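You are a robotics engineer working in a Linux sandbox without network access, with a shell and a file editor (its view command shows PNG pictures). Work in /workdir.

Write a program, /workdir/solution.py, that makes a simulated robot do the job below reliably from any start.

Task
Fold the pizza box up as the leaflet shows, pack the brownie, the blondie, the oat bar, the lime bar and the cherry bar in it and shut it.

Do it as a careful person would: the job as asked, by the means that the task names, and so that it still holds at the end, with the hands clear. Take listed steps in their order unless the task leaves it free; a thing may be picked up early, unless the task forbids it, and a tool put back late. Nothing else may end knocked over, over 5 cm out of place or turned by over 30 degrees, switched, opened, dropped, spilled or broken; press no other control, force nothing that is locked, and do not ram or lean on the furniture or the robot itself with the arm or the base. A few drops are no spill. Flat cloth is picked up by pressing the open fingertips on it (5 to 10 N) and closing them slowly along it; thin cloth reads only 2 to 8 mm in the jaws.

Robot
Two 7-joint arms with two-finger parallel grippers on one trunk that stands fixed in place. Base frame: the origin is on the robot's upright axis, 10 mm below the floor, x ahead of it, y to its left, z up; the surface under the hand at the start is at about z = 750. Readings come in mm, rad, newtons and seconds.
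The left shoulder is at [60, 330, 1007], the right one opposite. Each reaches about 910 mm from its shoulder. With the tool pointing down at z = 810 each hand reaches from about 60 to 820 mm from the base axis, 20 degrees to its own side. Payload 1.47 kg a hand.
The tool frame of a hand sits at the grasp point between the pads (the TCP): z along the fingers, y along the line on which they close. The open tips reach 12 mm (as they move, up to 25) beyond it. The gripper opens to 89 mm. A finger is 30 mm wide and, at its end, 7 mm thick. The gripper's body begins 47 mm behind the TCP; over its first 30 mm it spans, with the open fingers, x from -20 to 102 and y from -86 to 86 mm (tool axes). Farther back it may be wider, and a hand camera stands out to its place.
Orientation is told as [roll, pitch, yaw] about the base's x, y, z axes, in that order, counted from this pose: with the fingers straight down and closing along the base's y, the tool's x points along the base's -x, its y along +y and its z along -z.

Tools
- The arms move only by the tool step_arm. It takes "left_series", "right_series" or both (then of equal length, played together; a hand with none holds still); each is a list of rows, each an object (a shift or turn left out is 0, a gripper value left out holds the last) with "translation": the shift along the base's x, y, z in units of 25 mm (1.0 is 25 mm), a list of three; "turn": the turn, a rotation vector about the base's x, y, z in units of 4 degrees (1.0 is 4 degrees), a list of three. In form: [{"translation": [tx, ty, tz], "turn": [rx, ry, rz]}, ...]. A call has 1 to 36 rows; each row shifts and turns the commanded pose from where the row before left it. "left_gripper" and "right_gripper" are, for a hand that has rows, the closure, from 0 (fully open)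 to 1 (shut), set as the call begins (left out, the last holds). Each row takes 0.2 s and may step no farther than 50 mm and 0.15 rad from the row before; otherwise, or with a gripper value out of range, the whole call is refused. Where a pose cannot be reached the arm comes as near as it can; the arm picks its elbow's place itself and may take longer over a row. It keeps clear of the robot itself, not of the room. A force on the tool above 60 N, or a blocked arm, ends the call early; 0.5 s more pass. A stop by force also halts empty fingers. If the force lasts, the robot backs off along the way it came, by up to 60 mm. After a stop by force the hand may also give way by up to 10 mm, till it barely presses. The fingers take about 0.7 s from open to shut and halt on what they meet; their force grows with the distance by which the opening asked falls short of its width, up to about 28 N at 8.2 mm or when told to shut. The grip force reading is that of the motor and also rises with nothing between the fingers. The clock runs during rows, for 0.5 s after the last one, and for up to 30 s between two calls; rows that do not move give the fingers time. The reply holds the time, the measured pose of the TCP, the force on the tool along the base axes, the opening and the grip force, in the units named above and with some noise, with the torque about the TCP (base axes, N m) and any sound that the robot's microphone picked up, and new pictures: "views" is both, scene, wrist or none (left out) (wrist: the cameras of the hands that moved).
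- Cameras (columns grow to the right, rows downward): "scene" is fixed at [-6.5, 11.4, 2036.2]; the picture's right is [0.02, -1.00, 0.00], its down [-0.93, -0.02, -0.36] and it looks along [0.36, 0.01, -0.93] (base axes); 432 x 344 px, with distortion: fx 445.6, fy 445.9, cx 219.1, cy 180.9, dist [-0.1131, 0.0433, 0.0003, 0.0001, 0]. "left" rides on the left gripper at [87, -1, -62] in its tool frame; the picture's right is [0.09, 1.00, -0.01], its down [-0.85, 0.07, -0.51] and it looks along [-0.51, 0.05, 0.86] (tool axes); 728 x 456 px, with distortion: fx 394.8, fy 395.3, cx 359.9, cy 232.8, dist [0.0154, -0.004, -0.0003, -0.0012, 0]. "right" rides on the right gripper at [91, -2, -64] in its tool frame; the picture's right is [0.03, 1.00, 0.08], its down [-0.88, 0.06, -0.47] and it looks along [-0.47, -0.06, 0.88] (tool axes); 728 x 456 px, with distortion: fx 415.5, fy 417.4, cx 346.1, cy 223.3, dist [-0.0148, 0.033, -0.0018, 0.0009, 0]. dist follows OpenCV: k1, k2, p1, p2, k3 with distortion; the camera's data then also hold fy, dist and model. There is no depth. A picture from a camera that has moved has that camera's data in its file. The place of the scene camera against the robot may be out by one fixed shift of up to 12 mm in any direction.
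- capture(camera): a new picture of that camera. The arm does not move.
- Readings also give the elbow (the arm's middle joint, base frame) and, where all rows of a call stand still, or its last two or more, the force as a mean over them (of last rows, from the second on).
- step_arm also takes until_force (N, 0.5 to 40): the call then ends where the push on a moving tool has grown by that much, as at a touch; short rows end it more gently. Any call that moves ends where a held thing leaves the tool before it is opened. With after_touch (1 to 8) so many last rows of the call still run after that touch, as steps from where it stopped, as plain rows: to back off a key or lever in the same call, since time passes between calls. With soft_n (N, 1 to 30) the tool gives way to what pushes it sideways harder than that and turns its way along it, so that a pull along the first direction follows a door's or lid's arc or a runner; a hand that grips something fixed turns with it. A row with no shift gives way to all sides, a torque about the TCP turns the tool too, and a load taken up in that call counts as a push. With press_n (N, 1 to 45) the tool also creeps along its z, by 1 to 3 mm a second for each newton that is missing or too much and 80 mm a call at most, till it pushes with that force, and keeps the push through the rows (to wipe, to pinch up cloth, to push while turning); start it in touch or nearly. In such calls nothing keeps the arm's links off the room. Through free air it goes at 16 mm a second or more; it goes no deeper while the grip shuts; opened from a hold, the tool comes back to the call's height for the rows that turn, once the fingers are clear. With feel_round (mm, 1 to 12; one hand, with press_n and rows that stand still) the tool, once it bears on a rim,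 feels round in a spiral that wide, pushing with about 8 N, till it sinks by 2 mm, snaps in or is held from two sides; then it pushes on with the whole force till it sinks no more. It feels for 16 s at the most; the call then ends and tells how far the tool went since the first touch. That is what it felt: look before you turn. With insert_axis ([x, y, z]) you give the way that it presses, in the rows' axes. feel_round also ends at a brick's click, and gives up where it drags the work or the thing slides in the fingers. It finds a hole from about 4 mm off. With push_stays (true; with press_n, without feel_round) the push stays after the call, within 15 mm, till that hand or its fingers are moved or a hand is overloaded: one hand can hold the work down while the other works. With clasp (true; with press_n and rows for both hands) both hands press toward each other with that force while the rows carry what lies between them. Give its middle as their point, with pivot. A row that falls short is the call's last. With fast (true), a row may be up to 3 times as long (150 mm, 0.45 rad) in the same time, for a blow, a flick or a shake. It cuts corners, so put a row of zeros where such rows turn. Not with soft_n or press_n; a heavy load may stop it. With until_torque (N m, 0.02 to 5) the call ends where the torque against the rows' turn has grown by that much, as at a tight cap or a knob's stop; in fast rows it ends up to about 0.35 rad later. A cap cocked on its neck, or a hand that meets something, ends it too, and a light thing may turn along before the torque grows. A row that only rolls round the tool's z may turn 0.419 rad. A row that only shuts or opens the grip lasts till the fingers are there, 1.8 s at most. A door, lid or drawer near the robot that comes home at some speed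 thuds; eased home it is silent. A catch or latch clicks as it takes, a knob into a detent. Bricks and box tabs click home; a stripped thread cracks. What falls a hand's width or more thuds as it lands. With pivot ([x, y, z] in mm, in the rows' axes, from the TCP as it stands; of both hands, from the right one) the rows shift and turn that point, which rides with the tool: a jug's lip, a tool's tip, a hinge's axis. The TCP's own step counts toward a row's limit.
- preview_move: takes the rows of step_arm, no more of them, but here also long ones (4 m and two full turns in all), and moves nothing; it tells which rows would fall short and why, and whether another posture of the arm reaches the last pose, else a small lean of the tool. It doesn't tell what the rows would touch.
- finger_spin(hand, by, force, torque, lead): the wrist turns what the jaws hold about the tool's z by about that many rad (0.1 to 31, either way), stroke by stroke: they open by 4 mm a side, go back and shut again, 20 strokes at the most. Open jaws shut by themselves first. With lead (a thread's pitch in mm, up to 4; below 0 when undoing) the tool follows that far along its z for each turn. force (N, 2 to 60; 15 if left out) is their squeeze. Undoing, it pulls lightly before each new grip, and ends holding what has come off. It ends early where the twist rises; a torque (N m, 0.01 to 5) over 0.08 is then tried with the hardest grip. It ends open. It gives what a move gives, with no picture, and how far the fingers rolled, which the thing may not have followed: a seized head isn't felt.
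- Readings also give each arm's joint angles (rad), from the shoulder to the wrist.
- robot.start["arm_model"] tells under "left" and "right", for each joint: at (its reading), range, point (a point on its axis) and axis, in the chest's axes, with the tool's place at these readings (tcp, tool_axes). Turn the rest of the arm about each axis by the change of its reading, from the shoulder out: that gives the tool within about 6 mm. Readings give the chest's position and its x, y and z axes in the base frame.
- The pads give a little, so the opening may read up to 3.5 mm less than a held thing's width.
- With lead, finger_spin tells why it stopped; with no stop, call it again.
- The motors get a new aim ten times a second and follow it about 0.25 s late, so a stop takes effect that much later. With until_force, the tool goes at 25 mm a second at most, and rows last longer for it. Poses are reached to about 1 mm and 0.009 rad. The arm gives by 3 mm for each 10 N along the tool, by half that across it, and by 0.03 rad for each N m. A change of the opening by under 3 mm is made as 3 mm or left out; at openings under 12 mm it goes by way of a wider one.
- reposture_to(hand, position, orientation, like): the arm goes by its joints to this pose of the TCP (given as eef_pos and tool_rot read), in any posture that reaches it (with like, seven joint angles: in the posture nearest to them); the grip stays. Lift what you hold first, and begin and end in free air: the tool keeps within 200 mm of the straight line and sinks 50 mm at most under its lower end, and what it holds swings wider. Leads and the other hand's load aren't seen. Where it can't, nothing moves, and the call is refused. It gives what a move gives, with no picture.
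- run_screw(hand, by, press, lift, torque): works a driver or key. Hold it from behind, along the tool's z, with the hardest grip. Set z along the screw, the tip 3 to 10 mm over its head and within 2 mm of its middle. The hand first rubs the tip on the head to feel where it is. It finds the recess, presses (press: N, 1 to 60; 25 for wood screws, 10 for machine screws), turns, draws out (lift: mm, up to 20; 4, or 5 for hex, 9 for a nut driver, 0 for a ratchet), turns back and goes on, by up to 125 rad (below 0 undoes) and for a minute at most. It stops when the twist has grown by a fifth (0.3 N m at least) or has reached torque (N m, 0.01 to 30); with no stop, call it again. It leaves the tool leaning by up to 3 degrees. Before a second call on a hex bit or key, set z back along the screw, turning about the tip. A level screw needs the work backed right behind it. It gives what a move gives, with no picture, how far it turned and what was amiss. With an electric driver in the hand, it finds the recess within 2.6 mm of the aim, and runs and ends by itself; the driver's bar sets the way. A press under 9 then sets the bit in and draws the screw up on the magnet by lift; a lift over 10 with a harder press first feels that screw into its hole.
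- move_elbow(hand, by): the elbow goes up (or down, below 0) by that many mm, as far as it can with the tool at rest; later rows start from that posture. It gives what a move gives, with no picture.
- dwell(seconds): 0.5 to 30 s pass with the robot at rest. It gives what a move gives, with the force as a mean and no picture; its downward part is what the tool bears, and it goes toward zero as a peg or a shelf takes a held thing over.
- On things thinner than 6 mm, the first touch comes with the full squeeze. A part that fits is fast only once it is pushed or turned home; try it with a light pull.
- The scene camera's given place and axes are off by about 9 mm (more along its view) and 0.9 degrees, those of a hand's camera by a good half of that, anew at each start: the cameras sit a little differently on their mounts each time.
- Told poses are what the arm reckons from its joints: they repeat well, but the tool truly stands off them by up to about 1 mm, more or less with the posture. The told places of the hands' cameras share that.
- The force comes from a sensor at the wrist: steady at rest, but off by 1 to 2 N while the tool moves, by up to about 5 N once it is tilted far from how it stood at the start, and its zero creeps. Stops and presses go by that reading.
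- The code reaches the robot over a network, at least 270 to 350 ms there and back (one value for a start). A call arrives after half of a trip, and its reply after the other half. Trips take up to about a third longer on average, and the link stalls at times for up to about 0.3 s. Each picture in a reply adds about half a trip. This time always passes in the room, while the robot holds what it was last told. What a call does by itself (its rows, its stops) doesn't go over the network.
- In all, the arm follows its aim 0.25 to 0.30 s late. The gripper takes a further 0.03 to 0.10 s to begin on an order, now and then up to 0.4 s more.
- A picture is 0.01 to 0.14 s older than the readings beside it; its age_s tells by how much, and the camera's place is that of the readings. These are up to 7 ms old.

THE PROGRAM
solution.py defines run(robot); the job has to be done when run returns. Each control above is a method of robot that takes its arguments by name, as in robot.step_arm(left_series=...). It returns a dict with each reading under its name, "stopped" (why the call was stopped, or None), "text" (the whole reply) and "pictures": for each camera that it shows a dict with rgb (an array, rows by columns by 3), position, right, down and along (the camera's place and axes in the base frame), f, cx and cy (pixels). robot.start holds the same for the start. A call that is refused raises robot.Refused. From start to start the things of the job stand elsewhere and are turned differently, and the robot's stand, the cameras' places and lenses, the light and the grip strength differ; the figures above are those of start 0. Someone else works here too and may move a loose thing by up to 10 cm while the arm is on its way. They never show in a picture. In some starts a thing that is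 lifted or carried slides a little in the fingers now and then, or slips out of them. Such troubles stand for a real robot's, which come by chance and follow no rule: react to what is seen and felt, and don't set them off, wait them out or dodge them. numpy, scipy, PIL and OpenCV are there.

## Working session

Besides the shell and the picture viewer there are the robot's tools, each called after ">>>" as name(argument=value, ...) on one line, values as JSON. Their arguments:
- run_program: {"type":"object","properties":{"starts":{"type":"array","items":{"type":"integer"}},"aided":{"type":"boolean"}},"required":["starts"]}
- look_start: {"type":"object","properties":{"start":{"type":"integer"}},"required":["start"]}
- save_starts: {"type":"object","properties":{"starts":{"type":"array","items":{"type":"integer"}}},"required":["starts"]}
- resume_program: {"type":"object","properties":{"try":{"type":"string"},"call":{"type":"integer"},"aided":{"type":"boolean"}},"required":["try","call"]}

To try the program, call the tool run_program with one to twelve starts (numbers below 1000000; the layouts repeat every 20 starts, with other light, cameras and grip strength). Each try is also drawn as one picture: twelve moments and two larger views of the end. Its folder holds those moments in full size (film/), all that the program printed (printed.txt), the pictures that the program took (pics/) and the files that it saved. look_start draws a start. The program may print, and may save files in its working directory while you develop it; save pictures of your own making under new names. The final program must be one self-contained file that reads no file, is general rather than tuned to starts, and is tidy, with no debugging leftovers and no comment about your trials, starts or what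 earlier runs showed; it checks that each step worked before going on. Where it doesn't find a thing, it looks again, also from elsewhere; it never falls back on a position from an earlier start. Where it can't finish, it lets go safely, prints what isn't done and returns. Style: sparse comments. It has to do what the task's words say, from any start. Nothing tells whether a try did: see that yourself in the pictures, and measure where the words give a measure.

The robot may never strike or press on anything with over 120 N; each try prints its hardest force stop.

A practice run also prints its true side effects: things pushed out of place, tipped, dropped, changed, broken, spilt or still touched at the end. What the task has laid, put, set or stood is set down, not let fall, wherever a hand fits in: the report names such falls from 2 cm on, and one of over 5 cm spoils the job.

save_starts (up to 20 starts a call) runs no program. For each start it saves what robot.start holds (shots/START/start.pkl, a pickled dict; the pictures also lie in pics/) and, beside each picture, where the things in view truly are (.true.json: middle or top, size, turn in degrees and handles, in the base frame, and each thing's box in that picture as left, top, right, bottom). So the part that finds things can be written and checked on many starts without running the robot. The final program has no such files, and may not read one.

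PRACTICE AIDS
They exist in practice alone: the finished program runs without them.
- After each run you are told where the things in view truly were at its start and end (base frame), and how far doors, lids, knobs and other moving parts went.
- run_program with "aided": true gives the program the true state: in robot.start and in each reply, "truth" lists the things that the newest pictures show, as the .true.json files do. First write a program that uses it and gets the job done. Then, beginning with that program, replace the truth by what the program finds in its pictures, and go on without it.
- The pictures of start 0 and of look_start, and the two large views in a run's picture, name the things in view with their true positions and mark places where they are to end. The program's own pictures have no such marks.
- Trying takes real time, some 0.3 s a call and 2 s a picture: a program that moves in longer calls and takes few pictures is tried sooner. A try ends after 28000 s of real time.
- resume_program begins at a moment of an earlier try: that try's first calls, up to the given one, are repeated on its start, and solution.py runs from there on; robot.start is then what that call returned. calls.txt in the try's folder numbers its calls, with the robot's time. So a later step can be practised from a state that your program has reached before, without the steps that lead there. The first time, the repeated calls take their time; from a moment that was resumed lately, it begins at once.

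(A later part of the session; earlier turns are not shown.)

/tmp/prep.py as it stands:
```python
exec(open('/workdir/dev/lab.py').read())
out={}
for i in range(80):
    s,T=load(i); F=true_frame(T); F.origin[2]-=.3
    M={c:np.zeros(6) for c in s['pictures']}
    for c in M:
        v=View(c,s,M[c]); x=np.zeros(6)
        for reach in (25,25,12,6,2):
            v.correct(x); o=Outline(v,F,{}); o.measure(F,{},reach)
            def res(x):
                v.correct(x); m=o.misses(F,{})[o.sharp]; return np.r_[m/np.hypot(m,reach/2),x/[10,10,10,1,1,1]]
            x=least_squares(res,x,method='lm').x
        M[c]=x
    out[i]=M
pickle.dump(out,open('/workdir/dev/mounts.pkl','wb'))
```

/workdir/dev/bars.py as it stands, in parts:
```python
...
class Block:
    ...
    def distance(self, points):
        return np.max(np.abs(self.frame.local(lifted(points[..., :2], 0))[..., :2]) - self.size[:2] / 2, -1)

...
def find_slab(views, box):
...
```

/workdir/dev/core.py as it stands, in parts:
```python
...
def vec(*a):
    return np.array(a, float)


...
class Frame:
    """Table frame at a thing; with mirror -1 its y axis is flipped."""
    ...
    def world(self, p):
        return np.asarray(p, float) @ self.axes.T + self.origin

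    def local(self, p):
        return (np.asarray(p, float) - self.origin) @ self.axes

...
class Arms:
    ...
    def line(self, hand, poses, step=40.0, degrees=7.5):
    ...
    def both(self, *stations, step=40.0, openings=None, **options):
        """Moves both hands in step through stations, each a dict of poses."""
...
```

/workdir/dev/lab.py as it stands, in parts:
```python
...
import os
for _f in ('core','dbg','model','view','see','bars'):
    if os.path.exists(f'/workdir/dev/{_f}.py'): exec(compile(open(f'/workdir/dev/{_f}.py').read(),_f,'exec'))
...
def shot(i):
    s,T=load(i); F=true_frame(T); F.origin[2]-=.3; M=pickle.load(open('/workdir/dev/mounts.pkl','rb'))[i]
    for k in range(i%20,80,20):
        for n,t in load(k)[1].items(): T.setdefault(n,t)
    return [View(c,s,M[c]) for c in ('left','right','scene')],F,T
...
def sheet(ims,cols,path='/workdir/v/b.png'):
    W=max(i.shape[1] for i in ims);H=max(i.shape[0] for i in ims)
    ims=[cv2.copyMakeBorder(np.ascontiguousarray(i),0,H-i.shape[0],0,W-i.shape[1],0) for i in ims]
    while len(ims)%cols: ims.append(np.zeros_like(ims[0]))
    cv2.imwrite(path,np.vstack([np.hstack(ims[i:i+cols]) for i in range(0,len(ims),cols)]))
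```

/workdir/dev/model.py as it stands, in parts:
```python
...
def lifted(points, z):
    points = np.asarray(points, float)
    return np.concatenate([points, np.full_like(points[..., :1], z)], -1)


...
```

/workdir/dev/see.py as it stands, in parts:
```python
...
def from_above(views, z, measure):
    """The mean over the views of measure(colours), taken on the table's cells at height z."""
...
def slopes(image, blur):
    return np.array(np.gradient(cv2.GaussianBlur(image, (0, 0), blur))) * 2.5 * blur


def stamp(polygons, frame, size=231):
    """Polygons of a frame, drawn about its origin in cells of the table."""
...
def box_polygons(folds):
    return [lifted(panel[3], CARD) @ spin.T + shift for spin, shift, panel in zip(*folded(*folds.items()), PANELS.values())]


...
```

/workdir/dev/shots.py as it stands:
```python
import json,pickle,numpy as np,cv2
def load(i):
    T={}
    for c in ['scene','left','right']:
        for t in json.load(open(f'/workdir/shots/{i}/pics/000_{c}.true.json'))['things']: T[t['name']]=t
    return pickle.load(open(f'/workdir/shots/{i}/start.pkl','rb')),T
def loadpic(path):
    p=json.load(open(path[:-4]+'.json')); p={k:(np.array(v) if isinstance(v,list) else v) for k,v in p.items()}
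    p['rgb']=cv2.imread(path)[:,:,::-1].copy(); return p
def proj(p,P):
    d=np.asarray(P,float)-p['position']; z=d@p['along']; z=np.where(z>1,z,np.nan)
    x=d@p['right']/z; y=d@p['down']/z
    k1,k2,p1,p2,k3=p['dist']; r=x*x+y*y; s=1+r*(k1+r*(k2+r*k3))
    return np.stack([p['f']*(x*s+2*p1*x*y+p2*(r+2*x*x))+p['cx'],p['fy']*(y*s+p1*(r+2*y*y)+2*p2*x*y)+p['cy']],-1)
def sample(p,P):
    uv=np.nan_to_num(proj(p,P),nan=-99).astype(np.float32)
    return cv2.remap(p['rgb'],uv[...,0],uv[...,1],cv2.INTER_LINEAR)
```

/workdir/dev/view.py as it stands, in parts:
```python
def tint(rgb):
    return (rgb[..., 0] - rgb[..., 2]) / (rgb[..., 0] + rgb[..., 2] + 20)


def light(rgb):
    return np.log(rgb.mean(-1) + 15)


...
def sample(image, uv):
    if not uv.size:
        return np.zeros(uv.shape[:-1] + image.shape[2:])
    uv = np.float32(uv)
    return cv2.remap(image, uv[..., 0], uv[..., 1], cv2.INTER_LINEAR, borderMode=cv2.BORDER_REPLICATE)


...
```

View /workdir/v/b.png

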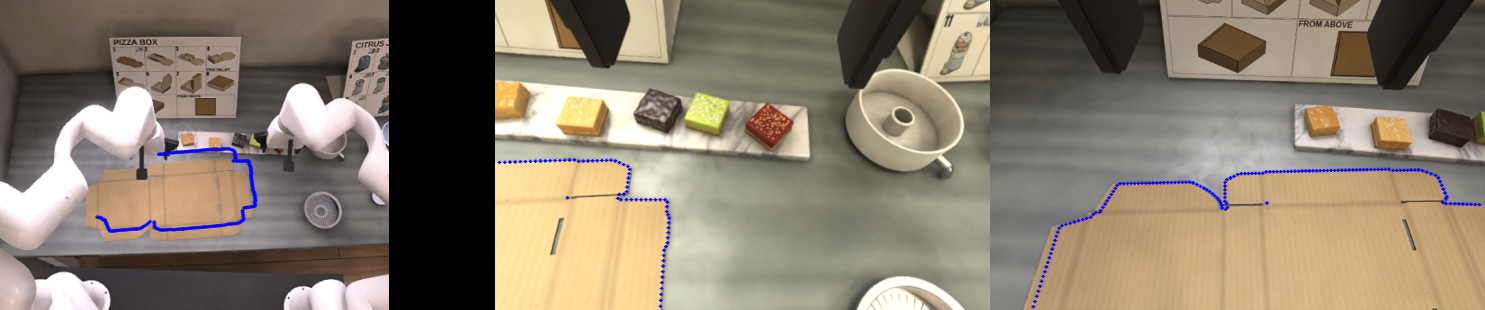

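```bash
cd /workdir && sed -i 's/for reach in (25,25,12,6,2)/for reach in (60,40,25,12,6,2)/' /tmp/prep.py && python3 /tmp/prep.py && cat > dev/site.py <<'EOF'


def rectangle(x0, x1, y0, y1):
    return vec((x0, y0), (x1, y0), (x1, y1), (x0, y1))


def near_edge(views, box):
    """A frame on the table's near edge, its x pointing onto the table."""
    field = from_above(views, box.origin[2], lambda rgb: np.tanh(np.hypot(slopes(4 * light(rgb), 1.0)[0],
                                                                         slopes(8 * tint(rgb), 1.0)[0])))
    field[covered(box, {}, 12)] = np.nan
    along = vec(0, 1, 0) * np.arange(-550, 450, 10.0)[:, None]
    lines = [Frame(x, 0, 0, yaw) for x in np.arange(175, box.origin[0] - 40, CELL) for yaw in np.arange(-15, 15.1, 0.5)]
    cells = (np.array([line.world(along)[:, :2] for line in lines]) - TABLE[0, 0]) / CELL
    return lines[np.argmax(np.nanmean(sample(field, cells[..., ::-1]), 1))]


def covered(box, folds, margin):
    """The table's cells under the box."""
    image = np.zeros(TABLE.shape[:2], np.uint8)
    for polygon in box_polygons(folds):
        cv2.fillPoly(image, [np.int32((box.world(polygon)[:, :2] - TABLE[0, 0])[:, ::-1] / CELL + 0.5)], 1)
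    return cv2.distanceTransform(1 - image, cv2.DIST_L2, 5) * CELL <= margin


def clutter(views, box, slab, edge):
    busy = from_above(views, box.origin[2], lambda rgb: np.hypot(*slopes(light(rgb), 0.7)) > 0.16) > 0.45
    busy &= ~covered(box, {}, 16) & (edge.local(lifted(TABLE, 0))[..., 0] > 20) & (slab.distance(TABLE) > 25)
    busy = cv2.morphologyEx(np.uint8(busy), cv2.MORPH_CLOSE, np.ones((9, 9)))
    return np.float32(busy + 4 * (slab.distance(TABLE) < 2))


def work_place(views, box, slab, shoulders):
    """The nearest frame in which the box leaves the hands room and lies in easy reach of both."""
    edge = near_edge(views, box)
    busy = clutter(views, box, slab, edge)
    room = [rectangle(-150, 150, -160, 310), rectangle(-178, 178, -25, 25), rectangle(-165, 165, 215, 295),
            rectangle(-95, 95, -240, 400), rectangle(-55, 55, -345, 490)]
    options = []
    for yaw in np.r_[np.arange(-16, 17, 2.0), box.yaw]:
        frame = Frame(0, 0, 0, yaw, box.mirror)

        def at(x, y):
            return TABLE + frame.world((x, y, 0))[:2]

        cost = 0.5 * cv2.filter2D(busy, -1, stamp(room, frame, 261), borderType=cv2.BORDER_CONSTANT)
        for x, y in ((-115, -130), (-100, 330)):
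            cost += np.maximum(0, -edge.local(lifted(at(x, y), 0))[..., 0]) ** 2 / 10
        for shoulder, x, y in ((0, 0, 185), (0, -145, 240), (0, 135, -100), (1, 155, 0), (1, 145, 275)):
            cost += np.maximum(0, np.linalg.norm(at(x, y) - shoulders[shoulder], axis=-1) - 630) ** 2 / 200
        cost += ((TABLE[..., 0] - 440) / 50) ** 2 + (yaw / 8) ** 2 + np.linalg.norm(TABLE - box.origin[:2], axis=-1) / 60
        options.append((cost.min(), *TABLE.reshape(-1, 2)[cost.argmin()], box.origin[2], yaw))
    work_place.dbg = min(options)[0], edge, busy, room
    return Frame(*min(options)[1:], box.mirror)
EOF
sed -i "s/'see','bars')/'see','bars','site')/" dev/lab.py; git -C /workdir status >/dev/null 2>&1 || true
mv dev/site.py dev/spot.py; sed -i "s/'site'/'spot'/" dev/lab.py
cat > /tmp/t6.py <<'EOF'
exec(open('/workdir/dev/lab.py').read())
ims=[]
for i in range(int(sys.argv[1]),int(sys.argv[1])+20):
    V,F,T=shot(i); z=F.origin[2]; S=find_slab(V,F)
    G=work_place(V,F,S,[vec(60,-330*F.mirror),vec(60,330*F.mirror)]); c,edge,busy,room=work_place.dbg
    im=np.uint8(np.dstack([from_above(V,z,lambda r:r[...,k]) for k in (2,1,0)])); im[busy>0]=im[busy>0]//2+np.uint8([0,0,127])
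    px=lambda P:np.int32((P[:,:2]-TABLE[0,0])[:,::-1]/CELL)
    cv2.polylines(im,[px(G.world(lifted(r,0))) for r in room[1:]],True,(255,255,0))
    cv2.polylines(im,[px(edge.world([(0,-800,0),(0,800,0)]))],False,(0,255,0))
    im=im[::-1,::-1][20:,10:-15].copy(); cv2.putText(im,str(i),(3,14),0,.5,(0,255,255)); ims.append(im)
    print(i,F.origin[:2],round(F.yaw),'->',G.origin[:2],round(G.yaw),round(c,1),end=' | ')
sheet(ims,4)
EOF
python3 /tmp/t6.py 0
```

```text
0 [399.  26.] 6 -> [380.  24.] 0 1.8 | 1 [ 460.  -170.8] 29 -> [368. -76.] 10 5.8 | 2 [468.5 -78. ] 34 -> [444. -12.] 4 1.5 | 3 [453.3  86.3] -15 -> [380.  40.] -2 6.6 | 4 [ 467.1 -138.9] 6 -> [420. -44.] 2 2.0 | 5 [408.3 -57.7] 2 -> [396. -56.] 0 1.0 | 6 [460.1 -26.9] 0 -> [436. -12.] 0 0.5 | 7 [ 508.  -131.1] 8 -> [472.   0.] 0 11.1 | 8 [389.1  18.4] 9 -> [388.  20.] -2 1.2 | 9 [ 427.2 -192.1] 19 -> [372. -88.] 0 3.8 | 10 [452.1 169. ] -22 -> [428.   8.] 4 3.0 | 11 [351.  -14.7] -5 -> [360.  -4.] -2 2.9 | 12 [391.7 -58.5] -3 -> [380.  40.] 4 3.3 | 13 [379.9 -63.2] -5 -> [408. -36.] 0 1.1 | 14 [406.8 -77.5] -2 -> [396. -28.] 4 2.4 | 15 [ 476.1 -203.1] 11 -> [408. -68.] 4 3.3 | 16 [427.7  35.3] 19 -> [416.   8.] 0 0.8 | 17 [ 600.1 -281.1] 10 -> [492. -60.] 4 39.9 | 18 [443.6   9.2] 3 -> [436.   0.] 2 0.3 | 19 [533.   -0.6] -1 -> [468.  -4.] 6 4.1 | 
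```

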